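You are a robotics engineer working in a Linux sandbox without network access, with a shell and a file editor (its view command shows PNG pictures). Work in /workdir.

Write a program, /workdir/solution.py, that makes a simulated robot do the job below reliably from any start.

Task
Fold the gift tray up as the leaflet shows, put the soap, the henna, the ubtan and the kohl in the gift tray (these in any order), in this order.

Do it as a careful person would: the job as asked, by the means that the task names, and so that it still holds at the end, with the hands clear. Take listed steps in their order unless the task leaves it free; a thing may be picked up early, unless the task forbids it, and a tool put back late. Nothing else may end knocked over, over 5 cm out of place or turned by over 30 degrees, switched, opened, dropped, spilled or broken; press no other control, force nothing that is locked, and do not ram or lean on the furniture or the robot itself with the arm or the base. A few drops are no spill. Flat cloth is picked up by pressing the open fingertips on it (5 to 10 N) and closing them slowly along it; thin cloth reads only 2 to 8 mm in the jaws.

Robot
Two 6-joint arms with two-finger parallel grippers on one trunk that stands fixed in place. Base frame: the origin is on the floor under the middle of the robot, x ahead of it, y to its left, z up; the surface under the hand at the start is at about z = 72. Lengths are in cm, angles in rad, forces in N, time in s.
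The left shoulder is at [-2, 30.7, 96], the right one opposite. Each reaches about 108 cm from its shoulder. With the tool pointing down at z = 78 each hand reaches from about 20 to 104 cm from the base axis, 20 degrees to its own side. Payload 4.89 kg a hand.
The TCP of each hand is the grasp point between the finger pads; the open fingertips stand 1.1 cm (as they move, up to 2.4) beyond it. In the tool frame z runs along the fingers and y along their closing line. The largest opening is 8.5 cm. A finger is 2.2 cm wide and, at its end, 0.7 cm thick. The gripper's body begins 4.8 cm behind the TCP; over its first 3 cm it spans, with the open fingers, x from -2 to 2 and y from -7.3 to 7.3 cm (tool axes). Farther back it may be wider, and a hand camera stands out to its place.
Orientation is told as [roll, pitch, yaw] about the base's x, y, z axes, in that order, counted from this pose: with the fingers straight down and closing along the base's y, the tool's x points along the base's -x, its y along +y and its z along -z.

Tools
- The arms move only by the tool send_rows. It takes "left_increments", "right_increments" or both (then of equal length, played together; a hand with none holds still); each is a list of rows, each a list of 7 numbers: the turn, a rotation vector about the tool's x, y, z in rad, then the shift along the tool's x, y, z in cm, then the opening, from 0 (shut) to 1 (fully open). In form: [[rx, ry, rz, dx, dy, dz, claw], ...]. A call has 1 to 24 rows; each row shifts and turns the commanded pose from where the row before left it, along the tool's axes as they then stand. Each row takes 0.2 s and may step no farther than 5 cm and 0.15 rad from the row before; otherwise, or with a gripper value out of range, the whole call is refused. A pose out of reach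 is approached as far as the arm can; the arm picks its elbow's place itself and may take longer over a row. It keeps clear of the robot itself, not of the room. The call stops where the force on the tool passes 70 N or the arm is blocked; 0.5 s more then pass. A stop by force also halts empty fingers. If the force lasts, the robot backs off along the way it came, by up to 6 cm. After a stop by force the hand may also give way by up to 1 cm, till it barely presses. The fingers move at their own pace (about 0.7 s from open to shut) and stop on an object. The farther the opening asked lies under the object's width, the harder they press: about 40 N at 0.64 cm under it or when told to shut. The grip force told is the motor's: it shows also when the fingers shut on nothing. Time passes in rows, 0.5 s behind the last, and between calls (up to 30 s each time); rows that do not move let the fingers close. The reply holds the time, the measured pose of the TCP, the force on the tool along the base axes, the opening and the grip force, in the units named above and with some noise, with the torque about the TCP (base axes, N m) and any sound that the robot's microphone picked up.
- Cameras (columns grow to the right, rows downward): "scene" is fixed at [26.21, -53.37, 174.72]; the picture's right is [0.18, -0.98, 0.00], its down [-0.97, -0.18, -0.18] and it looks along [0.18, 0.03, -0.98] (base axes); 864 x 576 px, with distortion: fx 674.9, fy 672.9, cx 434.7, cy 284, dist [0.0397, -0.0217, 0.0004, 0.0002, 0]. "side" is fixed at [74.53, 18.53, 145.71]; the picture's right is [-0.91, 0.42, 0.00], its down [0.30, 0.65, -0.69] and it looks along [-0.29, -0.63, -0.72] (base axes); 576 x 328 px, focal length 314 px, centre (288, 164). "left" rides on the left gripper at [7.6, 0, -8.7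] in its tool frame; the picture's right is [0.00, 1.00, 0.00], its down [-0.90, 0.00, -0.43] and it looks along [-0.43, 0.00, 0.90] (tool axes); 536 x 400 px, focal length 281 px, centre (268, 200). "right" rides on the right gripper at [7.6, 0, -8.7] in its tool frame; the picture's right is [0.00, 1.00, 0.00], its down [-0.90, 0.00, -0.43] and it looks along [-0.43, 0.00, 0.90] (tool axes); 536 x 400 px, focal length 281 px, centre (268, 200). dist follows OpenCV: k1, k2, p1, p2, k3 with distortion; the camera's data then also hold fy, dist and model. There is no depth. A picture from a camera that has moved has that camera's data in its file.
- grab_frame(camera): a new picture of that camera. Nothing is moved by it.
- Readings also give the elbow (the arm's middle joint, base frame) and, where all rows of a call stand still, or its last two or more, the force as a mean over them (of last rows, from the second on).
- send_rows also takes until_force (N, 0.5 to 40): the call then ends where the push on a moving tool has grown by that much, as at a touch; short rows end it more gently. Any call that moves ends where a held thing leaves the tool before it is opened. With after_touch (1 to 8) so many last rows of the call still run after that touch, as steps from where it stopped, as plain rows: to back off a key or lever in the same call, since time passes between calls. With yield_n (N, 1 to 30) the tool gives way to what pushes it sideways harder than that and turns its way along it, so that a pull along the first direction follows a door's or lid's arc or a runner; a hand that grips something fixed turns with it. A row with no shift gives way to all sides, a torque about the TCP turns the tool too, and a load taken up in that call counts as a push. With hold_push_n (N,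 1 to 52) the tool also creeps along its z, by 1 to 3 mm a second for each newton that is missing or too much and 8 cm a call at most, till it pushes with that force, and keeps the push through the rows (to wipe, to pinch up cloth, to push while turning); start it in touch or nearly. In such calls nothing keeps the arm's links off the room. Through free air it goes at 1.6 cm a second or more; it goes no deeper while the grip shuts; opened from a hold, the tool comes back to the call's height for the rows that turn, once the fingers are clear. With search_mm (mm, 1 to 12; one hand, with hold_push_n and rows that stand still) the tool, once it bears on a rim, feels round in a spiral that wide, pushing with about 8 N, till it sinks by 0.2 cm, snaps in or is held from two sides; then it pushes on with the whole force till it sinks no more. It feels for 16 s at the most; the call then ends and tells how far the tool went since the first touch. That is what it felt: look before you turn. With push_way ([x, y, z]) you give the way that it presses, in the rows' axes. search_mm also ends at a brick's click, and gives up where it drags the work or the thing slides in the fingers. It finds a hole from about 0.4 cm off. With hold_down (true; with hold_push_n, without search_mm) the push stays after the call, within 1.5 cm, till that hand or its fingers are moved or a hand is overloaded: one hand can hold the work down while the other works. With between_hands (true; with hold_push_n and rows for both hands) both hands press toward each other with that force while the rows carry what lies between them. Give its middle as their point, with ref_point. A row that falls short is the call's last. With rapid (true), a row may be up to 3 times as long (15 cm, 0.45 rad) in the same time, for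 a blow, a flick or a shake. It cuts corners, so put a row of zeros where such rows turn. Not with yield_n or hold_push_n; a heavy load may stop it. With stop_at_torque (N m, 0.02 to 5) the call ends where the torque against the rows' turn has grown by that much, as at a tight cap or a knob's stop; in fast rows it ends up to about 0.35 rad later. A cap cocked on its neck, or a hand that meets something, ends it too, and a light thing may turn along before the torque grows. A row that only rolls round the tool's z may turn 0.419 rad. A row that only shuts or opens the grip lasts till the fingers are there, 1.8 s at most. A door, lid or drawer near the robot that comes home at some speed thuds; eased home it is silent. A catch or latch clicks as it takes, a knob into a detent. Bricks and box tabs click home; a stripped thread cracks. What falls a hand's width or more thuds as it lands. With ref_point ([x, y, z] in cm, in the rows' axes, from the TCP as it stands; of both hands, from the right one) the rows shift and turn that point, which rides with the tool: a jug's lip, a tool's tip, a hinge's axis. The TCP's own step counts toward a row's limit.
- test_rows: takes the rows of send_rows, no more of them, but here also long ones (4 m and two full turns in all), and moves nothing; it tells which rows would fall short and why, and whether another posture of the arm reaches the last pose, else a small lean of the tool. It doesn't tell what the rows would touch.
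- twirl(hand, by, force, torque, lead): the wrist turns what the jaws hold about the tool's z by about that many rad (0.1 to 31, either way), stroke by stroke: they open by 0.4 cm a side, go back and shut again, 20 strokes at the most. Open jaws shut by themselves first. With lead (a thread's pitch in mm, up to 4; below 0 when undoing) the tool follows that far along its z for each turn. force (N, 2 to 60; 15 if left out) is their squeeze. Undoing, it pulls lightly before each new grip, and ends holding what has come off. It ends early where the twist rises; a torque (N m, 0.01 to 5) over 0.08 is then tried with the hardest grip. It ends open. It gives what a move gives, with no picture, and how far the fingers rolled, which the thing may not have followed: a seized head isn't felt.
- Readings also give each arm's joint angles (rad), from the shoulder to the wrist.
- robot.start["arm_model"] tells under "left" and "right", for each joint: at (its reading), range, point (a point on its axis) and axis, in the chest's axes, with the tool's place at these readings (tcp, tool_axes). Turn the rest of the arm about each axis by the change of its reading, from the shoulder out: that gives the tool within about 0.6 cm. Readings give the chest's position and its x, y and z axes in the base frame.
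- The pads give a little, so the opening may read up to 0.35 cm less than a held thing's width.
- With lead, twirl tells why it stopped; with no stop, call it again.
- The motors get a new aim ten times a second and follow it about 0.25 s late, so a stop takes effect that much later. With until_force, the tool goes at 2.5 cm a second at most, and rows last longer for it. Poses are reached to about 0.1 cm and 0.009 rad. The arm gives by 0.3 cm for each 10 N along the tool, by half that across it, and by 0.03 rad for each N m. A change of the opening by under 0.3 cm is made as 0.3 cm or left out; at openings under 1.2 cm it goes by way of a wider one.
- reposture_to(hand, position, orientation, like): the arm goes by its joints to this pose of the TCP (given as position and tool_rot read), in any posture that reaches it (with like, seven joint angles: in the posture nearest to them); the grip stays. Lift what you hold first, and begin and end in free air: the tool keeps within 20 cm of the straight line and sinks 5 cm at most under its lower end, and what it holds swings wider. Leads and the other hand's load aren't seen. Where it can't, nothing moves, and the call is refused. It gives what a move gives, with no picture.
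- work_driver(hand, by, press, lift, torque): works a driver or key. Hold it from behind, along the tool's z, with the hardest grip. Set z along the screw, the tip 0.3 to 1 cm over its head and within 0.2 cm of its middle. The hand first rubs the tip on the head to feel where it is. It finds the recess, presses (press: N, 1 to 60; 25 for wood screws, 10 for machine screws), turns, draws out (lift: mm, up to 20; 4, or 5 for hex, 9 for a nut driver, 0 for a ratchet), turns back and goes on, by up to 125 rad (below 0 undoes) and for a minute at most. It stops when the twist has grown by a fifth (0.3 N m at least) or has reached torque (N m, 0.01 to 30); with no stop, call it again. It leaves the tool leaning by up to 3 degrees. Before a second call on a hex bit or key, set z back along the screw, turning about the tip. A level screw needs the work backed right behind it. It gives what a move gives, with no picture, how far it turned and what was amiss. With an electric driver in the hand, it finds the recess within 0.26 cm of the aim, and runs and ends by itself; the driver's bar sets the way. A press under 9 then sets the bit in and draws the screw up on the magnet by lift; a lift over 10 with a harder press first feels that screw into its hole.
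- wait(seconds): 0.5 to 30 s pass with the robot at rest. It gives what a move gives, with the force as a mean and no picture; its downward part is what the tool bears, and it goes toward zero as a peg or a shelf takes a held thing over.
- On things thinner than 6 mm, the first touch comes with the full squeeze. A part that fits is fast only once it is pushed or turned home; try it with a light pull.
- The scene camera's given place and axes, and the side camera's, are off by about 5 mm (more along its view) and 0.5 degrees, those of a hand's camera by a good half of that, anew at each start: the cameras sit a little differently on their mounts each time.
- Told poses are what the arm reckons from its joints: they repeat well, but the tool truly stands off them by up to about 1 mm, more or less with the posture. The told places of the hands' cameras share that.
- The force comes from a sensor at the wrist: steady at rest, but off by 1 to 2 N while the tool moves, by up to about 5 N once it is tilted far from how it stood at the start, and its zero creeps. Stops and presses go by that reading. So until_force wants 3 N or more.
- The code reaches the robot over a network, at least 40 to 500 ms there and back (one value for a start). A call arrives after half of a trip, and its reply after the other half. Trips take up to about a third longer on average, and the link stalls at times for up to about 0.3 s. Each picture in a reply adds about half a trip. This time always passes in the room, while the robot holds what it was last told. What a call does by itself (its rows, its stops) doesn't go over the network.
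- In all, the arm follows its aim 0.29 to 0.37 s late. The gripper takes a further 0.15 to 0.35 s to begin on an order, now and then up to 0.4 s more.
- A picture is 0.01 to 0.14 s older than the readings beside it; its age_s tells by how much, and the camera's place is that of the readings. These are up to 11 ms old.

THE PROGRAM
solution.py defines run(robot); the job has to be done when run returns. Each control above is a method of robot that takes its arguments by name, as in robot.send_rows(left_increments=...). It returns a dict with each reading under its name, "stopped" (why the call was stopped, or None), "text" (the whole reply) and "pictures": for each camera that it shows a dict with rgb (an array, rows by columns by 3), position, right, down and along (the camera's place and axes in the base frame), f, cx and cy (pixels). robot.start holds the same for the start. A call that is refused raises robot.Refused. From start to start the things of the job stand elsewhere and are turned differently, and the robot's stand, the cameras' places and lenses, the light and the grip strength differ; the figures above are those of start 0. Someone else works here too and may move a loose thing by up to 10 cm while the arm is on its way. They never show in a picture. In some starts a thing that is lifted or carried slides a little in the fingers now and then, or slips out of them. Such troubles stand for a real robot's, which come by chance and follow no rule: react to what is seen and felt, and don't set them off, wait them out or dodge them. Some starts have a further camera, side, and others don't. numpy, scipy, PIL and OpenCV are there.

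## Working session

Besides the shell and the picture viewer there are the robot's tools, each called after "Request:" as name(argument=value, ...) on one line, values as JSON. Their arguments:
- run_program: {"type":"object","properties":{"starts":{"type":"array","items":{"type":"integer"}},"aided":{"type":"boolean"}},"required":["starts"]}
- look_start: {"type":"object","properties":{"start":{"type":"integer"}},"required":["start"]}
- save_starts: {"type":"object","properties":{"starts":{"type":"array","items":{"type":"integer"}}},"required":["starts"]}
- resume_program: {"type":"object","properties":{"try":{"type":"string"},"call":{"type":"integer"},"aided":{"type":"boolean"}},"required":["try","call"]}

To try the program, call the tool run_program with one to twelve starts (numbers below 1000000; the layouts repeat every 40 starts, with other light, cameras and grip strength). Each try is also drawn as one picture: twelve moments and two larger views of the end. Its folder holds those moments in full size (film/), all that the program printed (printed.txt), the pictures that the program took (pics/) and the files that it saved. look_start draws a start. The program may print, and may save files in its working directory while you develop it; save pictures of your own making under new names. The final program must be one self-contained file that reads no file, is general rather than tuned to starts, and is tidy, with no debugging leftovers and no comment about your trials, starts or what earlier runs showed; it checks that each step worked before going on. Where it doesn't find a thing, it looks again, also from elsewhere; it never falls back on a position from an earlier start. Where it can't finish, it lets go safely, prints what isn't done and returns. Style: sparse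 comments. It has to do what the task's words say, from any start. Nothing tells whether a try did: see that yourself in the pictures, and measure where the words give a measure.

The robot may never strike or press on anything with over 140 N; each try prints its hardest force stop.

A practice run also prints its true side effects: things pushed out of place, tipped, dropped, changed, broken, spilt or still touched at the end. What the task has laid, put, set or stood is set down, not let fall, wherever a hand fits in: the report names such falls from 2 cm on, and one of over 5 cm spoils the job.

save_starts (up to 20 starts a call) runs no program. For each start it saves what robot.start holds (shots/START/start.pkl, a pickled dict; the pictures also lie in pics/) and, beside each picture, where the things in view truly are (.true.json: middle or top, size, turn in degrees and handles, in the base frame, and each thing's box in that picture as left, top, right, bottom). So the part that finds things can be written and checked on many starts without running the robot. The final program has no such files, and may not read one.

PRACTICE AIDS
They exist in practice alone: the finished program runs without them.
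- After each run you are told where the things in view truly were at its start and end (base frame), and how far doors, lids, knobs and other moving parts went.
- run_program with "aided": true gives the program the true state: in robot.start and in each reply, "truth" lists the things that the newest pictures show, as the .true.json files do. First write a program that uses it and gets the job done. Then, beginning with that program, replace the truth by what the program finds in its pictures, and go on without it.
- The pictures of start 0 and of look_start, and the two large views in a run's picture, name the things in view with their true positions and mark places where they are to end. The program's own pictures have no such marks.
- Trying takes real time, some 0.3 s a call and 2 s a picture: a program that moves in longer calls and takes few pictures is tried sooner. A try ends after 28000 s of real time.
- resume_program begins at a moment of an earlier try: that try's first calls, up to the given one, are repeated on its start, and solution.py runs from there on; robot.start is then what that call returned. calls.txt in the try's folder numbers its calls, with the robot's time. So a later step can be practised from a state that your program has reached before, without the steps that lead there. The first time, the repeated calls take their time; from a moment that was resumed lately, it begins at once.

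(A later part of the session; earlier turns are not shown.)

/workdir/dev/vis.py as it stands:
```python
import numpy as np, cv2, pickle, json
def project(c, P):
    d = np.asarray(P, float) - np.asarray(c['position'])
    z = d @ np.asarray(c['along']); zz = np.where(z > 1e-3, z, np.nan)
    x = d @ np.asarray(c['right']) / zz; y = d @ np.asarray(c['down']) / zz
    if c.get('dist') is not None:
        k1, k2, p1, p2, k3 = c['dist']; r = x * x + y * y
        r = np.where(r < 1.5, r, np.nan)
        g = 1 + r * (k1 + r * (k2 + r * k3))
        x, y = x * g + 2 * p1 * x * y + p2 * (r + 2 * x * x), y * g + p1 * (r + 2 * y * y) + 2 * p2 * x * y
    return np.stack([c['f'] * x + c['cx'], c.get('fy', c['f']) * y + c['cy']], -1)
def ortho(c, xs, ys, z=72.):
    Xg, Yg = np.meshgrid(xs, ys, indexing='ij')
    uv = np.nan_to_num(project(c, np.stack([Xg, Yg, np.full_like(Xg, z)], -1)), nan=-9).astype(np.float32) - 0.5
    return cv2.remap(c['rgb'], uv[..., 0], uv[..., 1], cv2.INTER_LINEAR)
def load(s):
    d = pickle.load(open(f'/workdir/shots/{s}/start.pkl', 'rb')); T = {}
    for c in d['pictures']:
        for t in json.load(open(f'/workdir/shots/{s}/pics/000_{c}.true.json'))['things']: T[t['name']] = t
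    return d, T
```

```bash
cd /workdir && cat src/3_room.py src/4_arms.py
```

```text
PACKING = 'pack', 'right'


class Room:
    """Where everything is, and how much space that leaves."""

    def __init__(self):
        self.table = self.leaflet = self.tray = None
        self.folds = flat_folds()
        self.goods = {}

    def tray_solids(self):
        return [to_base(self.tray, panel) for panel in tray_shape(self.folds)]

    def table_margin(self, points):
        return -box_gap(to_local(self.table, points), np.divide(TABLE_SIZE, 2)).max()

    def gaps(self, points):
        """Distances from the leaflet, the room's walls and the robot's trunk."""
        x, y, z = to_local(self.leaflet, points).T
        face = np.max([0.465 * z - 0.885 * (y + 9.6), 0.18 * z + 0.98 * (y - 9.6), z - 27], 0)
        flank = np.abs(x) - LEAFLET_WIDTH / 2
        leaflet = np.where((face > 0) & (flank > 0), np.hypot(face, flank), np.maximum(face, flank))
        walls = (np.divide(TABLE_SIZE, 2) - to_local(self.table, points)[:, :2]).min(1)
        trunk = box_gap(points - (2.25, 0, 77.7), (14.25, 55.5, 2)) - 0.7
        return np.min([leaflet, walls, trunk], 0)

    def clearance(self, hand, pose, others=None):
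        """The arm's least gap to the room, itself and other balls; below 0 if out of reach."""
        q = joints_for(hand, pose)
        if q is None:
            return -9.0
        links = arm_at(hand, q)[2]
        gripper = balls_of(hand_links(pose))
        balls = np.vstack([balls_of(links[2:]), gripper])
        gap = min((self.gaps(balls[:, :3]) - balls[:, 3]).min(),
                  ball_gap(gripper, balls_of(links[:4])))
        return gap if others is None else min(gap, ball_gap(balls, others))

    def comfort(self, poses, wanted=0.0):
        """0 where one of the poses is barely possible, 1 where all have room to spare."""
        ease = 1.0
        for hand, pose in poses:
            q = joints_for(hand, pose)
            ease = -1 if q is None else min(ease, (q[2] - 0.3) / 0.5, (2.78 - q[2]) / 0.25)
            if ease < wanted:
                return ease
        for hand, pose in poses:
            ease = min(ease, self.clearance(hand, pose) / 3)
            if ease < wanted:
                break
        return ease

    def station_comfort(self, spot, stage, wanted=0.0):
        poses, touches = stage_poses(spot, *stage)
        floor = prism(rectangle(2 * END_X, 2 * WALL_Y), 0, 0)
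        ease = min(self.table_margin(to_base(spot, [*floor, *touches])) - 0.4,
                   self.gaps(to_base(spot, self.tray_rim)).min() / 1.5)
        return ease if ease < wanted else min(ease, self.comfort(poses, wanted))

    def best_station(self, stages):
        """The spot for the tray and the stage that give most comfort for least rearranging."""
        def effort(spot):
            return 0.1 + np.hypot(*(spot - self.tray)[:2]) / 250 + abs(spot[2] - self.tray[2]) / 500

        for stage in stages:
            ease = self.station_comfort(self.tray, stage)
            if ease > 0.5:
                return self.tray, stage, ease
        grid = product(range(-36, 37, 4), np.arange(-21, 6, 1.0), range(-40, 61, 10))
        spots = [moved(self.table, *place) for place in grid]
        best, choice = -0.5, None
        for cost, spot in [(0, self.tray)] + sorted(((effort(s), s) for s in spots),
                                                    key=lambda pair: pair[0]):
            if 1 - cost <= best:
                break
            for stage in stages:
                wanted = max(best + cost + 0.01, 0.25)
                ease = self.station_comfort(spot, stage, wanted)
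                route = ease >= wanted and self.route(spot)
                if route:
                    score = ease - cost - 0.1 * len(self.in_the_way(route, stage))
                    if score > best:
                        best, choice = score, (spot, stage, ease)
        if choice is None:
            raise Unfinished('there is no place where both hands can work on the tray')
        return choice

    def route(self, goal):
        """Spots along which the tray slides to the goal without meeting the room."""
        least = min(1, self.gaps(to_base(self.tray, self.tray_rim)).min()) - 0.2
        front = vec(*turn(Z, self.table[2])[:2] @ -Y, 0)
        for drop, (shift, spin) in product((0, 3, 6), ((0.5, 0.5), (0.1, 0.9), (0.9, 0.1))):
            via = self.tray + (goal - self.tray) * (shift, shift, spin) + drop * front
            spots = [self.tray]
            for end in (via, goal):
                count = int(np.linalg.norm((end - spots[-1]) * (1, 1, 0.4)) / 2) + 2
                spots += list(np.linspace(spots[-1], end, count)[1:])
            if all(self.gaps(to_base(spot, self.tray_rim)).min() > least
                   and self.table_margin(centre(spot)) > 6 for spot in spots):
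                return spots
        return []

    def work_gaps(self, points, route, stage):
        """Distances of table points from the sliding tray and from the fingers at work."""
        gaps = []
        for panel in tray_shape(self.folds):
            low, high = panel.min(0), panel.max(0)
            gaps += [box_gap(to_local(spot, points) - (low + high) / 2, (high - low)[:2] / 2)
                     for spot in route]
        for _, pose in stage_poses(route[-1], *stage)[0]:
            gaps += [np.hypot(*(points[:, :2] - ball[:2]).T) - ball[3]
                     for ball in balls_of(hand_links(pose)) if ball[2] - ball[3] < TABLE_Z + 3]
        return np.min(gaps, 0)

    def in_the_way(self, route, stage):
        return [name for name, spot in self.goods.items()
                if self.work_gaps(to_base(spot, rim_of(good_shape(name))), route, stage).min() < 1.5]

    @property
    def tray_rim(self):
        return tray_rim(tuple(self.folds.items()))

    def goods_gap(self, points, but):
        """Level distance of points from the tray and from all goods but one."""
        gaps = [np.linalg.norm(points[:, None, :2] - to_base(self.tray, self.tray_rim)[:, :2], axis=2).min(),
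                box_gap(to_local(self.tray, points), (END_X, WALL_Y)).min()]
        gaps += [box_gap(to_local(spot, points), np.divide(GOODS[name][:2], 2)).min()
                 for name, spot in self.goods.items() if name != but]
        return min(gaps)

    def grips(self, name, spot):
        """Ways to take a thing from above, best first: comfort, hand and the gripped spot."""
        found = []
        tray = np.c_[to_base(self.tray, self.tray_rim), np.zeros(len(self.tray_rim))]
        others = [np.c_[to_base(place, rim), np.zeros(len(rim))] for other, place in self.goods.items()
                  if other != name for rim in [rim_of(good_shape(other))]]
        others = np.vstack([tray[tray[:, 2] > TABLE_Z + 1], *others, (0, 0, 0, 0)])
        for hand, yaw in product(SIDE, range(0, 360, 30 if name in JARS else 180)):
            held = spot + (0, 0, yaw)
            pose = grip_pose(held, 0, GOODS[name][1] + 2)
            ease = min(self.comfort([(hand, pose), (hand, raised(pose, 10))]),
                       ball_gap(balls_of(hand_links(pose)), others) / 2 + 0.4)
            if ease > 0.15:
                found.append((ease - abs(joints_for(hand, pose)[5]) / 20, hand, held))
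        return sorted(found, key=lambda grip: -grip[0])


def ball_gap(first, second):
    return (cdist(first[:, :3], second[:, :3]) - first[:, 3:] - second[:, 3]).min()


def rim_of(solids):
    """Points about 1.5 cm apart along the edges of prisms."""
    return np.vstack([np.linspace(a, b, int(np.linalg.norm(b - a) / 1.5) + 1, endpoint=False)
                      for solid in solids for face in np.split(solid, 2)
                      for a, b in zip(face, np.roll(face, 1, 0))])


@lru_cache
def tray_rim(folds):
    return rim_of(tray_shape(dict(folds)))


def grip_pose(spot, height, opening):
    return tip_pose(spot, (0, 0, GRIP_HEIGHT + height), 0, opening)


def look_pose(spot, hand):
    return tip_pose(spot, (8 * SIDE[hand], -1, 20))


def hold_pose(spot, hand, y, height):
    """The holding hand turns its narrow side to the wall that stands or swings in next to it."""
    x, lean, camera = (4.5, 25, -90) if y else (3, 12, outward(hand))
    return tip_pose(spot, (SIDE[hand] * x, y, height), camera, lean=(SIDE[hand] * lean, 0))


def outward(hand):
    """The bearing that puts a hand's camera over its own end of the tray."""
    return 90 * SIDE[hand] - 90


def ear_pose(spot, sx, sy, angle, height=2.5):
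    """Shut fingers behind an ear at that angle, leaning so that their tips touch first."""
    c, s = cos_sin(angle)
    behind = 1.1 * abs(c) + 0.75 * abs(s) + CARD / 2
    point = sx * (EAR_X + 4.5 * c + behind * s), sy * (WALL_Y - 4.5 * s + behind * c), height
    return tip_pose(spot, point, lean=(sx * 11 * s, sy * 7 * c))


def stage_poses(spot, kind, hand):
    """The outermost poses of a stage, and the tray points where it touches the table."""
    k = SIDE[hand]
    if kind == 'pack':
        poses = [(hand, tip_pose(spot, (x, 0, z), -90, 5)) for x in (-6, 6) for z in (1, 12)]
        return poses + [(OTHER[hand], pose) for _, pose in poses], []
    poses = [look_pose(spot, hand)]
    if kind == 'walls':
        touches = [(3.5 * k, sy * 14.2, 0) for sy in (-1, 1)]
        holds = (-1.8, 1.8)
        for sy in (-1, 1):
            poses += [tip_pose(spot, (5 * k, sy * 14.8, 0)),
                      tip_pose(spot, (3.5 * k, sy * 9.7, 0), outward(hand), OPEN, (0, sy * 3))]
    else:
        touches, holds = [(25.5 * k, 0, 0)], (0,)
        poses += [ear_pose(spot, k, sy, angle) for sy in (-1, 1) for angle in (-45, 30, 150)]
        poses += [tip_pose(spot, (20.7 * k, 0, 0), -90, OPEN),
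                  tip_pose(spot, (26 * k, 0, 0), outward(hand)),
                  tip_pose(spot, (8 * k, 0, 7), outward(hand))]
    return ([(hand, pose) for pose in poses]
            + [(OTHER[hand], hold_pose(spot, OTHER[hand], y, 0)) for y in holds]), touches


class Stopped(Exception):
    """A move met something, or the hand lost what it held."""


class Arms:
    """Moves one hand at a time and takes the pictures."""

    REST = {'left': vec(48, 38, -90), 'right': vec(38, -72, -135)}

    def __init__(self, robot, room):
        self.robot, self.room, self.reading = robot, room, robot.start
        self.aim = {hand: self.pose(hand) for hand in SIDE}
        self.mount_errors = {hand: [] for hand in SIDE}
        self.load = dict.fromkeys(SIDE)
        self.clicks = 0

    def pose(self, hand):
        axes = Rotation.from_euler('xyz', self.reading[hand + '_tool_rot']).as_matrix() @ DOWN
        opening = np.clip(self.reading[hand + '_opening'], 0, OPEN)
        return vec(*self.reading[hand + '_position']), axes, opening

    def tip(self, hand):
        position, axes, opening = self.pose(hand)
        return position + axes[:, 2] * tip_length(opening)

    def force(self, hand):
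        return vec(*self.reading[hand + '_wrist_force'])

    def joints(self, hand):
        return np.delete(self.reading[hand + '_joint angles'], 2)

    def links(self, hand):
        return arm_at(hand, self.joints(hand))[2] + hand_links(self.pose(hand))

    def view(self, camera):
        picture = self.robot.grab_frame(camera=camera)['pictures'][camera]
        links = self.links('left') + self.links('right')
        if camera not in SIDE:
            return View(picture, links, weight=0.3)
        view, errors = View(picture, links), self.mount_errors[camera]
        if len(errors) < 5 and self.pose(camera)[2] > OPEN - 0.06:
            errors.append(mount_error(view, self.pose(camera)))
        view.mount(np.median(errors or [np.zeros(6)], 0))
        return view

    def note(self, reading):
        self.reading = reading
        self.clicks += 'click' in reading['text']

    def wait(self, seconds):
        self.note(self.robot.wait(seconds=seconds))

    def aim_here(self, hand):
        self.aim[hand] = (*self.pose(hand)[:2], self.aim[hand][2])

    def rows(self, hand, poses, step):
        """Rows through the poses, each with the aim it leaves; rounding is carried on."""
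        position, axes, opening = self.aim[hand]
        for goal in poses:
            start = position, axes, opening
            swing = Rotation.from_matrix(axes.T @ goal[1]).as_rotvec()
            count = int(max(np.linalg.norm(goal[0] - position) / step,
                            np.linalg.norm(swing) / 0.14)) + 1
            for share in np.arange(1, count + 1) / count:
                shift = ((start[0] + (goal[0] - start[0]) * share - position) @ axes).round(2)
                spin = Rotation.from_matrix(axes.T @ start[1]) * Rotation.from_rotvec(swing * share)
                spin = spin.as_rotvec().round(3)
                opening = start[2] + (goal[2] - start[2]) * share
                position = position + axes @ shift
                axes = axes @ Rotation.from_rotvec(spin).as_matrix()
                row = vec(*spin, *shift, np.clip(opening / OPEN, 0, 1)).tolist()
                yield row, (position, axes, opening)

    def feel(self, hand, poses, step=4.5, **options):
        """Goes through the poses and tells whether something stopped the hand."""
        plan = list(self.rows(hand, poses, step))
        while plan:
            rows, aims = zip(*plan)
            self.note(self.robot.send_rows(**{hand + '_increments': list(rows[:24])}, **options))
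            self.aim[hand], plan = aims[:24][-1], plan[24:]
            reason = self.reading['stopped']
            if reason:
                for either in SIDE:
                    self.aim_here(either)
                # Card that slides off an empty hand also ends a call.
                slid_off = re.search(r'row (\d+).*left the tool', reason)
                if self.load[hand] or not slid_off:
                    return True
                plan = list(self.rows(hand, aims[int(slid_off[1]):] or aims[-1:], step))
        return False

    def move(self, hand, poses, step=4.5, **options):
        if self.feel(hand, poses, step, **options):
            raise Stopped(self.reading['stopped'])

    def lift(self, hand, height):
        self.move(hand, [raised(self.aim[hand], height)])

    def set_opening(self, hand, opening):
        self.move(hand, [(*self.aim[hand][:2], opening)])

    def travel(self, hand, goal):
        """Goes through free air, by way of higher places where the short way is barred."""
        start, others = self.aim[hand], balls_of(self.links(OTHER[hand]))
        gaps = [self.room.clearance(hand, pose, others) for pose in (start, goal)]
        if gaps[1] < -0.5:
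            raise Stopped('the pose is out of reach or too tight')
        if np.abs(goal[0] - start[0]).max() < 0.02 and np.allclose(goal[1], start[1], atol=0.005) \
                and abs(goal[2] - start[2]) < 0.05:
            return
        detours = [[]] + [[at_height(start, z), at_height(goal, z)] for z in (18, 26, 34)]
        detours.append([at_height(start, 34), self.rest_pose(hand, goal[2]), at_height(goal, 34)])
        for detour in detours:
            path = joint_path(hand, [start, *detour, goal])
            if path and all(self.room.clearance(hand, pose, others) > min(2.5, *gaps) - 0.5
                            for pose in path):
                self.move(hand, path, 4.9)
                if np.linalg.norm(self.pose(hand)[0] - goal[0]) > 1.5:
                    self.aim_here(hand)
                    raise Stopped('the arm fell short')
                return
        raise Stopped('there is no free way')

    def rest_pose(self, hand, opening):
        return tip_pose(self.REST[hand], (0, 0, 32), -90, opening)

    def rest(self, hand):
        self.travel(hand, self.rest_pose(hand, self.aim[hand][2]))


def at_height(pose, height):
    return raised(pose, max(0, TABLE_Z + height - pose[0][2]))


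def joint_path(hand, poses):
    """Poses in between, even in the joints and in height; none if one is out of reach."""
    path, angles = [], [joints_for(hand, pose) for pose in poses]
    if any(q is None for q in angles):
        return path
    for a, b, qa, qb in zip(poses, poses[1:], angles, angles[1:]):
        count = int(max(np.linalg.norm(b[0] - a[0]) / 3.8, np.abs(qb - qa).max() / 0.13)) + 1
        for share in np.arange(1, count + 1) / count:
            position, axes, _ = arm_at(hand, qa + (qb - qa) * share)
            position[2] = a[0][2] + (b[0][2] - a[0][2]) * share
            path.append((position, axes, a[2] + (b[2] - a[2]) * share))
    return path
```

```bash
cd /workdir && cat src/5_bench.py
```

```text
class Bench:
    """Looks at the table and moves the tray and the goods about on it."""

    def __init__(self, robot):
        self.room = Room()
        self.arms = Arms(robot, self.room)
        self.fixed_cameras = [name for name in robot.start['pictures'] if name not in SIDE]
        self.table_views = []
        self.holder = self.stage = None

    def overview(self, x):
        """A picture from a hand high over that part of the table, where one gets there."""
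        for hand, y in product(('left', 'right') if x < -25 else ('right', 'left'), (-12, -4, -20)):
            pose = tip_pose(self.room.table, (x, y, 32), -90, OPEN)
            if self.room.comfort([(hand, pose)]) > 0.3:
                self.arms.rest(OTHER[hand])
                self.arms.travel(hand, pose)
                return [self.arms.view(hand)]
        return []

    def survey(self):
        """Finds the table, the tray, the leaflet and the goods that lie on the table."""
        room, arms = self.room, self.arms
        if room.table is None:
            views = self.table_views = [arms.view(name) for name in (*self.fixed_cameras, *SIDE)]
            room.table = find_table(views)
            room.tray = find_blank(views, room.table)
            room.leaflet = find_leaflet(views, room.table, room.tray_solids())
        for x in (to_local(room.table, centre(room.tray))[0], -30, 30):
            views = self.overview(x) + [arms.view(name) for name in self.fixed_cameras]
            if len(self.table_views) < 10:
                self.table_views += views
                room.table = find_table(self.table_views)
            near = find_blank(views, room.table) if room.folds == flat_folds() else room.tray
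            tray, share = follow_tray(views, near, room.folds, room.table, room.leaflet)
            if share > 0.7:
                break
        else:
            raise Unfinished('the gift tray was not found')
        room.tray = tray
        room.leaflet = find_leaflet(views, room.table, room.tray_solids())
        for view in reversed(views):
            self.note_goods(view)

    def note_goods(self, view):
        """Updates the goods from a picture, forgets those that are gone, and names the seen."""
        room = self.room
        known = room.tray_solids() + [to_base(room.leaflet, leaflet_shape()[0])]
        for name, spot in list(room.goods.items()):
            place = view.paint(good_shape(name), spot)
            if place.sum() > 150 and (view.table & view.clear)[place].mean() > 0.9:
                del room.goods[name]
        found = find_goods(view, room.table, known)
        room.goods.update({name: spot for name, (_, spot) in found.items()})
        return list(found)

    def seek(self, names):
        """Looks from place to place until these goods are found."""
        for place in (*self.fixed_cameras, -40, 35, 0, -20, 20, 50, -55):
            if all(name in self.room.goods for name in names):
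                break
            fixed = place in self.fixed_cameras
            for view in [self.arms.view(place)] if fixed else self.overview(place):
                self.note_goods(view)

    def track(self, view):
        """Updates the tray from a picture and tells how far it has moved."""
        room = self.room
        tray, share = follow_tray([view], room.tray, room.folds, room.table, room.leaflet)
        if share < 0.6:
            raise Stopped('the tray is not where it was')
        room.tray, change = tray, tray - room.tray
        return np.linalg.norm(change * (1, 1, 0.2))

    def look(self, hand):
        self.arms.travel(hand, look_pose(self.room.tray, hand))
        return self.arms.view(hand)

    def holds(self, hand, y):
        wanted = hold_pose(self.room.tray, hand, y, CARD)[0]
        return (self.holder == hand and self.arms.force(hand)[2] > 35
                and np.linalg.norm(self.arms.pose(hand)[0] - wanted) < 1.3)

    def hold(self, hand, y):
        arms, tray = self.arms, self.room.tray
        self.let_go()
        arms.travel(hand, hold_pose(tray, hand, y, 10))
        arms.move(hand, [hold_pose(tray, hand, y, 1)], until_force=15)
        self.holder = hand
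        press = dict(hold_push_n=46, hold_down=True, push_way=(-arms.aim[hand][1][2]).tolist())
        arms.move(hand, [arms.aim[hand]] * 6, **press)
        arms.aim_here(hand)
        # Bracing toward the wall that is next keeps the tray from giving way to the other hand.
        brace = 8 * np.sign(y) * turn(Z, tray[2]) @ Y
        for _ in range(2):
            position, axes, opening = arms.aim[hand]
            position = position + (arms.force(hand) * (1, 1, 0) - brace) / STIFFNESS
            arms.move(hand, [(position, axes, opening)] * 3, **press)

    def let_go(self):
        hand, self.holder = self.holder, None
        if hand:
            self.arms.lift(hand, 10)
            self.arms.aim_here(hand)

    def back_off(self):
        """Takes both hands straight up from whatever they were at."""
        arms = self.arms
        for hand in SIDE:
            if hand != self.holder:
                arms.feel(hand, [at_height(arms.aim[hand], 17)], 1.5)
        self.let_go()
        self.stage = None
        for hand in SIDE:
            if arms.reading[hand + '_finger_force'] < 5:
                arms.load[hand] = None
            if arms.load[hand]:
                self.put_by(hand, [self.room.tray], PACKING)

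    def take_station(self, stages):
        """Brings the tray to where one of the stages can be done, with the goods out of the way."""
        room = self.room
        self.let_go()
        self.survey()
        goal, stage, ease = room.best_station(stages)
        for _ in range(16):
            there = room.station_comfort(room.tray, stage) > 0.6 * ease
            route = [room.tray] if there else room.route(goal)
            if not route:
                goal, stage, ease = room.best_station(stages)
            elif room.in_the_way(route, stage):
                self.put_by(self.pick(room.in_the_way(route, stage)[0]), route, stage)
            elif there:
                self.stage = stage
                return
            else:
                self.slide_tray(route)
        raise Stopped('the tray did not come to its place')

    def slide_tray(self, route):
        """Presses open fingertips on the tray's floor and takes it part of the way."""
        arms, room = self.arms, self.room

        def press(spot, x, height):
            return tip_pose(spot, (x, 0, height), -90, OPEN)

        def reach(hand, x):
            eases = [room.comfort([(hand, press(spot, x, z)) for z in (0, 16)]) for spot in route[:10]]
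            return np.clip(np.minimum.accumulate(eases), 0, 0.5)

        hand, x = max(product(SIDE, (0, -2, 2)), key=lambda way: np.sqrt(reach(*way)).sum())
        leg = route[1:(reach(hand, x) > 0.1).sum()]
        arms.rest(OTHER[hand])
        arms.travel(hand, press(room.tray, x, 16))
        if self.track(arms.view(hand)) > 1.5:
            return
        arms.move(hand, [press(room.tray, x, 1)], until_force=12)
        arms.move(hand, [press(room.tray, x, -0.15)], 0.3)
        arms.move(hand, [press(spot, x, -0.15) for spot in leg], 1.2)
        arms.lift(hand, 16)
        room.tray = leg[-1] if leg else room.tray
        view = arms.view(hand)
        self.track(view)
        self.note_goods(view)

    def pick(self, name):
        """Takes a thing from the table and tells with which hand."""
        arms, room = self.arms, self.room
        width = GOODS[name][1]
        for _ in range(6):
            self.seek([name])
            if name not in room.goods:
                raise Stopped(f'the {name} was not found')
            grips = room.grips(name, room.goods[name])
            if not grips:
                self.draw_out(name)
                continue
            _, hand, spot = grips[0]
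            arms.rest(OTHER[hand])
            arms.travel(hand, grip_pose(spot, 11, OPEN))
            for height in (4, 0):
                if name not in self.note_goods(arms.view(hand)):
                    room.goods.pop(name, None)
                    break
                change = room.goods[name] - spot
                change[2] = 0 if name in JARS else wrap(change[2], 180)
                if np.linalg.norm(change * (1, 1, 0.1)) > 1.2:
                    break
                spot = spot + change
                if height:
                    arms.move(hand, [grip_pose(spot, height, OPEN)], 1.5)
                    continue
                arms.move(hand, [grip_pose(spot, 4, width + 2)] * 3)
                arms.move(hand, [grip_pose(spot, 0.2, width + 2)], 0.4, until_force=6)
                arms.set_opening(hand, width - 0.35)
                if arms.reading[hand + '_finger_force'] > 5:
                    arms.load[hand] = name
                    arms.move(hand, [raised(arms.aim[hand], 8.5)], 2)
                    del room.goods[name]
                    return hand
                arms.set_opening(hand, width + 2)
                arms.lift(hand, 11)
            arms.move(hand, [at_height(arms.aim[hand], 12.5)])
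        raise Stopped(f'the {name} could not be gripped')

    def set_down(self, hand, name, spot, floor):
        """Lowers the held thing until it stands and lets go; comes back up if it meets something."""
        arms = self.arms
        grip = arms.aim[hand][2]
        arms.travel(hand, grip_pose(spot, 8.5, grip))
        if not arms.feel(hand, [grip_pose(spot, floor + 1, grip)], 0.4, until_force=5):
            arms.feel(hand, [grip_pose(spot, floor - 0.35, grip)], 0.15, until_force=5)
        down = arms.tip(hand)[2] - TABLE_Z - GRIP_HEIGHT - floor < 1.5
        if down:
            arms.load[hand] = None
            arms.set_opening(hand, GOODS[name][1] + 0.6)
        arms.move(hand, [at_height(arms.aim[hand], 11)], 1.2)
        return down

    def put_by(self, hand, route, stage):
        """Sets the held thing on a free part of the table, clear of the work to come."""
        arms, room, name = self.arms, self.room, self.arms.load[hand]
        places = vec(*[moved(room.table, x, y) for x in range(-54, 51, 4) for y in range(-22, 21, 4)])
        gaps = room.work_gaps(places * (1, 1, 0), route, stage)
        merit = 3 * np.minimum(gaps, 25) - np.hypot(*(places - arms.tip(hand))[:, :2].T)
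        rim = rim_of(good_shape(name))
        for index, yaw in product(np.argsort(-merit), (-90, -45, -135)):
            spot = places[index] + (0, 0, yaw)
            if (gaps[index] > 7 and room.goods_gap(to_base(spot, rim), name) > 4
                    and room.comfort([(hand, grip_pose(spot, z, OPEN)) for z in (0, 11)]) > 0.6):
                arms.travel(hand, grip_pose(spot, 11, arms.aim[hand][2]))
                self.note_goods(arms.view(hand))
                if room.goods_gap(to_base(spot, rim), name) > 3 and self.set_down(hand, name, spot, 0):
                    room.goods[name] = spot
                    return
        raise Unfinished(f'there is no free place for the {name}')

    def draw_out(self, name):
        """Draws a thing that no hand can grip to a better place, with a fingertip on its top."""
        arms, room = self.arms, self.room
        start, top = room.goods[name], GOODS[name][2]
        rim = rim_of(good_shape(name))
        least = min(1.5, room.goods_gap(to_base(start, rim), name), room.gaps(to_base(start, rim)).min())

        def free(spot):
            points = to_base(spot, rim)
            return (min(room.goods_gap(points, name), room.gaps(points).min()) > least - 0.3
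                    and room.table_margin(centre(spot)) > 4)

        for length, tilt in product((6, 10, 14, 18, 22, 26), (0, 20, 35, 50)):
            for hand, bearing in product(SIDE, range(0, 360, 15)):
                way = vec(*cos_sin(bearing), 0) * length
                first, last = (tip_pose(vec(*spot[:2], bearing), (0, 0, top + 1.1 * cos_sin(tilt)[1]),
                                        -90, 0, (tilt, 0)) for spot in (start, start + way))
                poses = [(hand, raised(pose, z)) for pose in (first, last) for z in (0, 8)]
                if (room.comfort(poses, 0.3) >= 0.3
                        and all(free(spot) for spot in np.linspace(start, start + way, 12))
                        and any(grip[0] > 0.6 for grip in room.grips(name, start + way))):
                    arms.rest(OTHER[hand])
                    arms.travel(hand, raised(first, 8))
                    self.note_goods(arms.view(hand))
                    if np.hypot(*(room.goods.get(name, start + 9) - start)[:2]) > 0.6:
                        return
                    arms.move(hand, [raised(first, 1)], until_force=6)
                    arms.feel(hand, [raised(first, -1.2)], 0.15, until_force=3)
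                    position, axes, _ = raised(arms.aim[hand], -0.1)
                    arms.move(hand, [(position, axes, 0), (position + way, axes, 0)], 0.8)
                    arms.lift(hand, 8)
                    room.goods[name] = start + way
                    self.note_goods(arms.view(hand))
                    return
        raise Unfinished(f'the {name} is out of reach')
```

```bash
cd /workdir && cat src/6_job.py
```

```text
class Job:
    """The leaflet's steps and the packing, each checked and repeated where it failed."""

    def __init__(self, robot):
        self.bench = Bench(robot)
        self.arms, self.room = self.bench.arms, self.bench.room
        self.overfold = {}

    def attempt(self, what, step, *arguments):
        for _ in range(6):
            try:
                if step(*arguments):
                    return
            except Stopped:
                self.bench.back_off()
        raise Unfinished(what)

    def fold(self):
        for sy in (-1, 1):
            self.attempt('a long wall does not stand', self.raise_wall, sy)
        hands = self.bench.stage[1], OTHER[self.bench.stage[1]]
        for hand, sy in product(hands, (-1, 1)):
            self.attempt('an ear is not turned in', self.turn_ear, hand, sy)
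        for hand in reversed(hands):
            self.attempt('an end wall is not locked', self.close_end, hand)

    def prepare(self, stages, y):
        """Gets the tray to a station and held down there; tells which hand is free to fold."""
        bench = self.bench
        for _ in range(4):
            if bench.stage not in stages or self.room.station_comfort(self.room.tray, bench.stage) < 0.05:
                bench.take_station(stages)
                self.arms.rest(OTHER[bench.stage[1]])
                bench.track(bench.look(bench.stage[1]))
                continue
            hand = bench.stage[1]
            if bench.holds(OTHER[hand], y):
                return hand
            bench.hold(OTHER[hand], y)
            bench.track(bench.look(hand))
        raise Stopped('the tray could not be held down')

    def measure(self, hand, crease):
        """Looks how far a wall or an ear stays folded."""
        room, view = self.room, self.bench.look(hand)
        for _ in range(2):
            for key in dict.fromkeys([(0, crease[1]), crease]):
                room.folds[key] = crease_angle(view, room.tray, room.folds, key)[0]
            self.bench.track(view)
        return room.folds[crease]

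    def next_overfold(self, crease, first):
        """Card keeps only a share of a fold, so one that fell short is bent farther."""
        rest = self.room.folds[crease]
        last = self.overfold.get(crease, first)
        self.overfold[crease] = min(last * 86 / rest, last + 20, 172) if rest > 50 else last
        return self.overfold[crease]

    def prise(self, hand, crease, out, length, camera, angle):
        """Lifts a flat panel by its cut edge with the inner face of one open finger.

        Tells where the crease truly lies, or None if the edge slipped off.
        """
        arms, tray = self.arms, self.room.tray
        way = turn(Z, tray[2]) @ out

        def pad(u, z):
            point = crease + out * (u - 4.265) + Z * (z + 0.24)
            return tip_pose(tray, point, camera, OPEN, 2.8 * out[:2])

        def arc(a, radius):
            c, s = cos_sin(a)
            return pad(radius * c + CARD / 2 * s, radius * s + CARD / 2 * (1 - c))

        arms.travel(hand, pad(length + 0.9, 10))
        arms.move(hand, [pad(length + 0.9, 0.8)], until_force=12)
        touched = arms.feel(hand, [pad(length + 0.9, -0.6)], 0.2, until_force=3)
        level = arms.pose(hand)[0][2] - pad(0, 0)[0][2]
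        if not touched or abs(level) > 0.4:
            raise Stopped('the finger did not come down on the table')
        crease = crease + Z * level
        radius = length - 0.3
        for _ in range(5):
            arms.move(hand, [pad(radius, -0.15)], 0.25)
            push = arms.force(hand) @ way
            if push > 10.5:
                break
            radius -= min(0.45, (12.5 - push) / STIFFNESS)
        else:
            raise Stopped('the finger did not meet the edge')
        error = radius + (arms.pose(hand)[0] - arms.aim[hand][0]) @ way + 0.12 - length
        crease, radius = crease + out * error, radius - error
        # The long end flap bows at its inner creases and so grows shorter.
        bow = 0.45 if length > WALL else 0
        arms.move(hand, [arc(t * angle, radius - t * bow) for t in np.linspace(0, 1, 24) ** 1.5])
        held = np.linalg.norm(arms.force(hand)) > 2.5
        arms.wait(3)
        arms.move(hand, [arc(t * angle, radius - t * bow * 0.67) for t in (0.8, 0.6, 0.45)]
                  + [arc(0.45 * angle, length + 1.2)], 0.7)
        arms.move(hand, [at_height(arms.aim[hand], 9)], 2)
        if not held:
            self.bench.track(self.bench.look(hand))
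        return crease if held else None

    def raise_wall(self, sy):
        hand = self.prepare([('walls', hand) for hand in SIDE], -1.8 * sy)
        arms, tray, k = self.arms, self.room.tray, SIDE[hand]
        crease, rest = vec(3.5 * k, sy * WALL_Y, 0), self.room.folds[0, sy]

        def side(u, z):
            return tip_pose(tray, crease + (1.5 * k, sy * (u + 1.1), z))

        def arc(a):
            radius = np.interp(a, (0, 45, 90), (5.7, 5.5, 4.9))
            c, s = cos_sin(a)
            return side(radius * c + CARD / 2 * s, radius * s + CARD / 2 * (1 - c) - 0.1)

        if rest:
            arms.travel(hand, side(7, 10))
        else:
            crease = self.prise(hand, crease, sy * Y, WALL, outward(hand), 33)
            if crease is None:
                return False
            arms.travel(hand, side(7, 5))
        over = self.next_overfold((0, sy), 146)
        arms.move(hand, [side(7, 0.3)], until_force=12)
        arms.move(hand, [arc(a) for a in np.linspace(2, over, 23)])
        arms.wait(8)
        arms.move(hand, [arc(a) for a in np.linspace(over, 70, 8)] + [side(2.5, 5), side(2.5, 12)])
        return self.measure(hand, (0, sy)) > 79

    def turn_ear(self, hand, sy):
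        self.prepare([('end', hand)], 0)
        arms, tray, sx = self.arms, self.room.tray, SIDE[hand]
        over = self.next_overfold((sx, sy), 148)
        arms.travel(hand, ear_pose(tray, sx, sy, -45, 10))
        arms.move(hand, [ear_pose(tray, sx, sy, -45)], until_force=12)
        arms.move(hand, [ear_pose(tray, sx, sy, a) for a in np.linspace(-35, over, 20)],
                  until_force=15)
        arms.wait(7)
        arms.move(hand, [ear_pose(tray, sx, sy, a) for a in np.linspace(over, 70, 7)]
                  + [ear_pose(tray, sx, sy, 70, 12)])
        return self.measure(hand, (sx, sy)) > 72

    def close_end(self, hand):
        self.prepare([('end', hand)], 0)
        arms, room, k = self.arms, self.room, SIDE[hand]
        tray, crease = room.tray, vec(k * END_X, 0, 0)

        def tip(u, z):
            return tip_pose(tray, crease + (k * u, 0, z), outward(hand))

        def jaws(outer, z, opening, lean=0):
            point = crease + (k * (outer - opening / 2), 0, z)
            return tip_pose(tray, point, -90, opening, (k * lean, 0))

        def upright(a):
            radius = np.interp(a, (0, 30, 60, 90), (12.5, 12, 11.2, 10.6))
            c, s = cos_sin(a)
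            return tip(1.1 + radius * c + CARD / 2 * s, radius * s + CARD / 2 * (1 - c))

        def rolled(a):
            (c, s), (half_c, half_s) = cos_sin(a), cos_sin(a / 2)
            return tip(1.1 - STRIP * half_s - 3.5 * s + CARD / 2 * c,
                       OUTER + STRIP * half_c + 3.5 * c + CARD / 2 * (1 + s))

        if room.folds[k, 0] == FLAT:
            crease = self.prise(hand, crease, k * X, OUTER + STRIP + INNER, -90, 25)
            if crease is None:
                return False
            room.folds[k, 0] = PRISED
        if room.folds[k, 0] == SPRUNG:
            arms.travel(hand, jaws(5, 13, OPEN))
            arms.move(hand, [jaws(5, 3.6, OPEN)], until_force=12)
            arms.move(hand, [jaws(2.4, 4.6, OPEN), jaws(0.3, 5, OPEN), jaws(0.2, 6.8, OPEN, 15)]
                      + [jaws(0.1, 6.4, 5.4, 15)] * 4, 0.6)
        else:
            arms.travel(hand, tip(15.2, 14))
            arms.move(hand, [tip(15.2, 0.3)], until_force=12)
            arms.move(hand, [upright(a) for a in np.linspace(1, 90, 21)])
            room.folds[k, 0] = RAISED
            arms.move(hand, [rolled(a) for a in np.linspace(0, 90, 14)])
            room.folds[k, 0] = ROLLED
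            arms.move(hand, [jaws(opening / 2 - 2.87, 7.08, opening) for opening in (0, 2, 4)]
                      + [jaws(0.9, 7.08, 5.4)] * 4 + [jaws(0.9, 6, 5.4)] * 4)
        # The jaws rise as they close, which lifts the tabs over the floor.
        pinch = ((0.3, 5.5, 5), (0.2, 4.5, 4.4), (0.2, 3.2, 3.8), (0.2, 2, 3.3), (0.2, 2.2, 2.6),
                 (0.2, 2.45, 2), (0.2, 2.7, 1.4), (0.15, 3.1, 0.8), (-0.2, 3.1, 0))
        arms.move(hand, [jaws(*stop) for stop in pinch for _ in range(5)])
        room.folds[k, 0] = SPRUNG
        if 0.7 < arms.pose(hand)[2] < 1.15:
            self.lock_tabs(hand, jaws)
        arms.move(hand, [(*arms.aim[hand][:2], 3.6)] * 4 + [jaws(1.5, 11, 3.6)], 2)
        view = self.bench.look(hand)
        room.folds[k, 0] = end_state(view, tray, room.folds, k)
        if room.folds[k, 0] == LOCKED:
            room.folds.update({(k, -1): 90, (k, 1): 90, (0, -1): 88, (0, 1): 88})
        self.bench.track(view)
        return room.folds[k, 0] == LOCKED

    def lock_tabs(self, hand, jaws):
        """Pushing down in the pinch starts the tabs in their slots; a press on top seats them."""
        arms, clicks = self.arms, self.arms.clicks
        for z in np.arange(1.6, -0.5, -0.4):
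            if arms.force(hand)[2] < 48:
                arms.move(hand, [jaws(-0.3, z, 0)], 0.15)
            if z < 1:
                arms.wait(3)
            if arms.clicks > clicks:
                break
        arms.move(hand, [(*arms.pose(hand)[:2], 0)], 0.3)
        arms.move(hand, [(*arms.aim[hand][:2], 3.6)] * 5 + [jaws(1.5, 10, 3.6)], 2)
        arms.move(hand, [jaws(-0.6, 10, 0)] * 5 + [jaws(-0.6, 7.3, 0)])
        for z in np.arange(6, 4.3, -0.2):
            arms.move(hand, [jaws(-0.6, z, 0)], 0.2)
            if arms.force(hand)[2] > (22 if arms.clicks > clicks else 48):
                break
        arms.move(hand, [jaws(-0.6, 10, 0)], 2)

    def pack(self):
        for name in PLACES:
            self.attempt(f'the {name} is not in the tray', self.put_in, name)

    def put_in(self, name):
        bench, arms, room = self.bench, self.arms, self.room
        if bench.stage != PACKING:
            bench.take_station([PACKING])
        hand = bench.pick(name)
        grip = arms.aim[hand][2]
        arms.travel(hand, tip_pose(room.tray, (0, 4, 18), -90, grip))
        bench.track(arms.view(hand))
        x, y, yaw = PLACES[name]
        spots = [moved(room.tray, x, y, yaw + flip) for flip in (0, 180)]
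        spot = max(spots, key=lambda spot: room.comfort([(hand, grip_pose(spot, 0, grip))]))
        if not bench.set_down(hand, name, spot, CARD):
            raise Stopped('blocked')
        arms.travel(hand, tip_pose(room.tray, (0, 4, 18), -90, OPEN))
        arms.view(hand)
        return True


def run(robot):
    job = Job(robot)
    try:
        job.bench.survey()
        job.bench.seek(GOODS)
        job.fold()
        job.pack()
    except Unfinished as reason:
        print('Not done:', reason)
    job.bench.back_off()
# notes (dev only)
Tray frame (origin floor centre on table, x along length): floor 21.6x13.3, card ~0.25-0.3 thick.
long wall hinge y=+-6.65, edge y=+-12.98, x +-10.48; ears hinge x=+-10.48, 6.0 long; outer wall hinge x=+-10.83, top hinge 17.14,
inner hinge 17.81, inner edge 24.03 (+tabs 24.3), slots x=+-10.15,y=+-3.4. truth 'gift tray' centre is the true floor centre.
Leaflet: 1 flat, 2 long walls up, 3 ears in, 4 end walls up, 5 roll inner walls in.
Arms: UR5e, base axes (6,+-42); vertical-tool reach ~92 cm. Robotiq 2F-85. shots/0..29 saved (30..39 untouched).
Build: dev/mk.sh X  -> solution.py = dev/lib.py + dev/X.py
Moves return no pictures. wrist force = force on tool (+z when pressing). stiffness ~ 0.43 cm/10N vertical. tip(w) formula in lib ok.
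Commanded pose persists between calls except after a stop. 'held thing left the tool' stops calls (then cmd = measured).
Table ~125x60; blank centre 13-22 cm from front edge, rel yaw +-45; leaflet foot ~33 cm from edge; goods may lie 1-2 cm from blank.
One-hand edge pinch + roll (inner finger on floor, outer on edge): flap follows to 4-9 deg then slips; springs back to 1-2 deg.
dev/last.sh prints last run's output; dev/mont.py out cols scale files; dev/vis.py project/ortho/load
Long wall crease: yields ~0.25 Nm (5N at 5cm, reached by ~15deg). Springback: 30->13, 87->~45, 120->~68. card/finger mu ~0.45; drag by pressing slips ~10%.
ik() in lib is exact. right arm can't tilt outward close to its base (q4 max 2.78).
resume: runs/007_start13 call 27 = blank overhanging, left holds down.
```

```bash
cd /workdir && cat dev/k1.py dev/ed.py dev/log.sh dev/mont.py; for s in 0 1 3 15 22; do ls runs/044_start$s/pics | grep png | tail -14 | tr '\n' ' '; echo; done; ls runs/044_start0
```

```text
import sys,json,glob; sys.path.insert(0,'/workdir/dev')
from v1 import *
np.set_printoptions(precision=2)
def pic(f):
    p=json.load(open(f[:-4]+'.json')); p['rgb']=cv2.imread(f)[...,::-1]; return p
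if __name__=='__main__':
  ims=[]
  for f,pts in (('17/pics/131_left',[(230,130),(380,130),(470,200),(200,30)]),('11/pics/171_left',[(260,130),(30,130),(400,300),(200,30)]),('5/pics/251_left',[(230,140),(380,130),(470,200),(200,220)]),('0/pics/380_left',[(160,150),(270,185),(470,200),(400,100)])):
    v=View(pic(f'runs/044_start{f}.png'),[(vec(0,0,0),vec(0,0,1),1)])
    print(f)
    for x,y in pts: s=np.s_[y-4:y+4,x-4:x+4]; r,g,b=np.log(v.rgb[s].mean((0,1))+12); print('  ',v.rgb[s].mean((0,1)).round(),'abs',vec(r-b,g-(r+b)/2,r-g,g-b),'rel',vec(v.warm[s].mean(),v.green[s].mean(),v.light[s].mean()))
    ims.append(np.dstack([v.table*255,0*v.card,v.card*255]).astype(np.uint8)[::2,::2])
  cv2.imwrite('/tmp/f.png',np.hstack(ims))
def sub(p,*pairs):
    p='/workdir/'+p; s=open(p).read()
    for a,b in pairs:
        if isinstance(a,tuple): a=s[s.index(a[0]):s.index(a[1],s.index(a[0])) if a[1] else None]
        assert s.count(a)==1,(p,a,s.count(a))
        s=s.replace(a,b)
    open(p,'w').write(s)
#!/bin/bash
# log.sh N [grep pattern] : logs of the last N runs
cd /workdir; for d in $(ls -d runs/* | tail -${1:-1}); do echo "== $d"; grep -E "${2:-.}" $d/log.txt | sed 's/  */ /g; s/\[ /[/g; s/ \]/]/g; s/np.float64//g' | cut -c1-330; done
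import sys,glob
from PIL import Image
# mont.py out cols scale files...
out,cols,sc=sys.argv[1],int(sys.argv[2]),float(sys.argv[3])
fs=sys.argv[4:]
ims=[Image.open(f).convert('RGB') for f in fs]
w=int(max(i.width for i in ims)*sc);h=int(max(i.height for i in ims)*sc)
W=Image.new('RGB',(w*cols,h*((len(ims)+cols-1)//cols)))
from PIL import ImageDraw
for k,i in enumerate(ims):
    s=min(w/i.width,h/i.height); i=i.resize((int(i.width*s),int(i.height*s)),Image.LANCZOS)
    ImageDraw.Draw(i).text((3,3),'/'.join(fs[k].split('/')[1::2]),fill=(255,255,0))
    W.paste(i,((k%cols)*w,(k//cols)*h))
W.save(out)
318_right.png 325_right.png 328_right.png 330_right.png 336_right.png 343_right.png 346_left.png 349_left.png 355_left.png 362_left.png 364_left.png 366_left.png 372_left.png 380_left.png 
331_right.png 333_right.png 336_right.png 338_right.png 345_right.png 352_right.png 354_right.png 356_right.png 362_right.png 370_right.png 373_left.png 375_left.png 381_left.png 389_left.png 
314_right.png 319_right.png 322_right.png 325_right.png 331_right.png 338_right.png 341_left.png 343_left.png 350_left.png 357_left.png 359_left.png 361_left.png 367_left.png 375_left.png 
261_right.png 263_right.png 266_right.png 268_right.png 274_right.png 282_right.png 285_left.png 287_left.png 293_left.png 301_left.png 303_left.png 305_left.png 311_left.png 319_left.png 
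304_right.png 308_right.png 311_right.png 317_right.png 324_right.png 326_right.png 332_left.png 334_left.png 340_left.png 347_left.png 352_right.png 354_right.png 360_right.png 367_right.png 
calls.txt
film
film.png
log.txt
moves.txt
pics
printed.txt
solution.py
```

```bash
cd /workdir && python dev/mont.py /tmp/m.png 3 1 runs/044_start0/pics/380_left.png runs/044_start1/pics/389_left.png runs/044_start3/pics/375_left.png runs/044_start15/pics/319_left.png runs/044_start22/pics/367_right.png runs/044_start22/pics/360_right.png; cat dev/v1.py | head -30
```

```text
import sys,time; sys.path.insert(0,'/workdir/dev')
from vis import load
exec(open('/workdir/src/1_geometry.py').read()); exec(open('/workdir/src/2_vision.py').read())
np.set_printoptions(precision=1,suppress=True,linewidth=200)
def links_of(d):
    L=[]
    for h in SIDE:
        pose=(vec(*d[h+'_position']),Rotation.from_euler('xyz',d[h+'_tool_rot']).as_matrix()@DOWN,d[h+'_opening'])
        q=np.delete(d[h+'_joint angles'],2); q2=joints_for(h,pose); p,R,l=arm_at(h,q)
        assert q2 is None or abs(q-q2).max()<0.03,(q,q2)
        assert abs(p-pose[0]).max()<.5 and abs(R-pose[1]).max()<.02
        L+=l+hand_links(pose)
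    return L
def draw(v,items):
    im=np.ascontiguousarray(v.camera['rgb'][...,::-1]).copy()
    for m,c in [(~v.clear,(255,0,255))]+[(v.paint(s,p),(0,255,0)) for s,p in items]:
        cv2.drawContours(im,cv2.findContours(m.astype(np.uint8),cv2.RETR_LIST,1)[0],-1,c,1)
    return im
if __name__=='__main__':
  W=[]
  for s in map(int,sys.argv[1:]):
    d,T=load(s); t0=time.time(); L=links_of(d)
    views=[View(p,L) for p in d['pictures'].values()]
    table=find_table(views); t1=time.time(); blank=find_blank(views,table); t2=time.time()
    leaf=find_leaflet(views,table,[to_base(blank,p) for p in tray_shape(flat_folds())])
    e=lambda p,n:vec(*(p[:2]-T[n]['centre'][:2]),wrap(p[2]-T[n]['yaw'],180)) if n in T else None
    print(s,table,e(blank,'gift tray'),e(leaf,'leaflet'),vec(t1-t0,t2-t1,time.time()-t2))
    it=[([prism(rectangle(*TABLE_SIZE),0,0)],table),(tray_shape(flat_folds()),blank),(leaflet_shape(),leaf)]
    W.append(np.hstack([cv2.resize(draw(v,it),(int(v.rgb.shape[1]*400/v.rgb.shape[0]),400),interpolation=cv2.INTER_AREA) for v in (views[0],views[1],views[3])]))
  cv2.imwrite('/workdir/pics/a.png',np.vstack(W[:3]))
```

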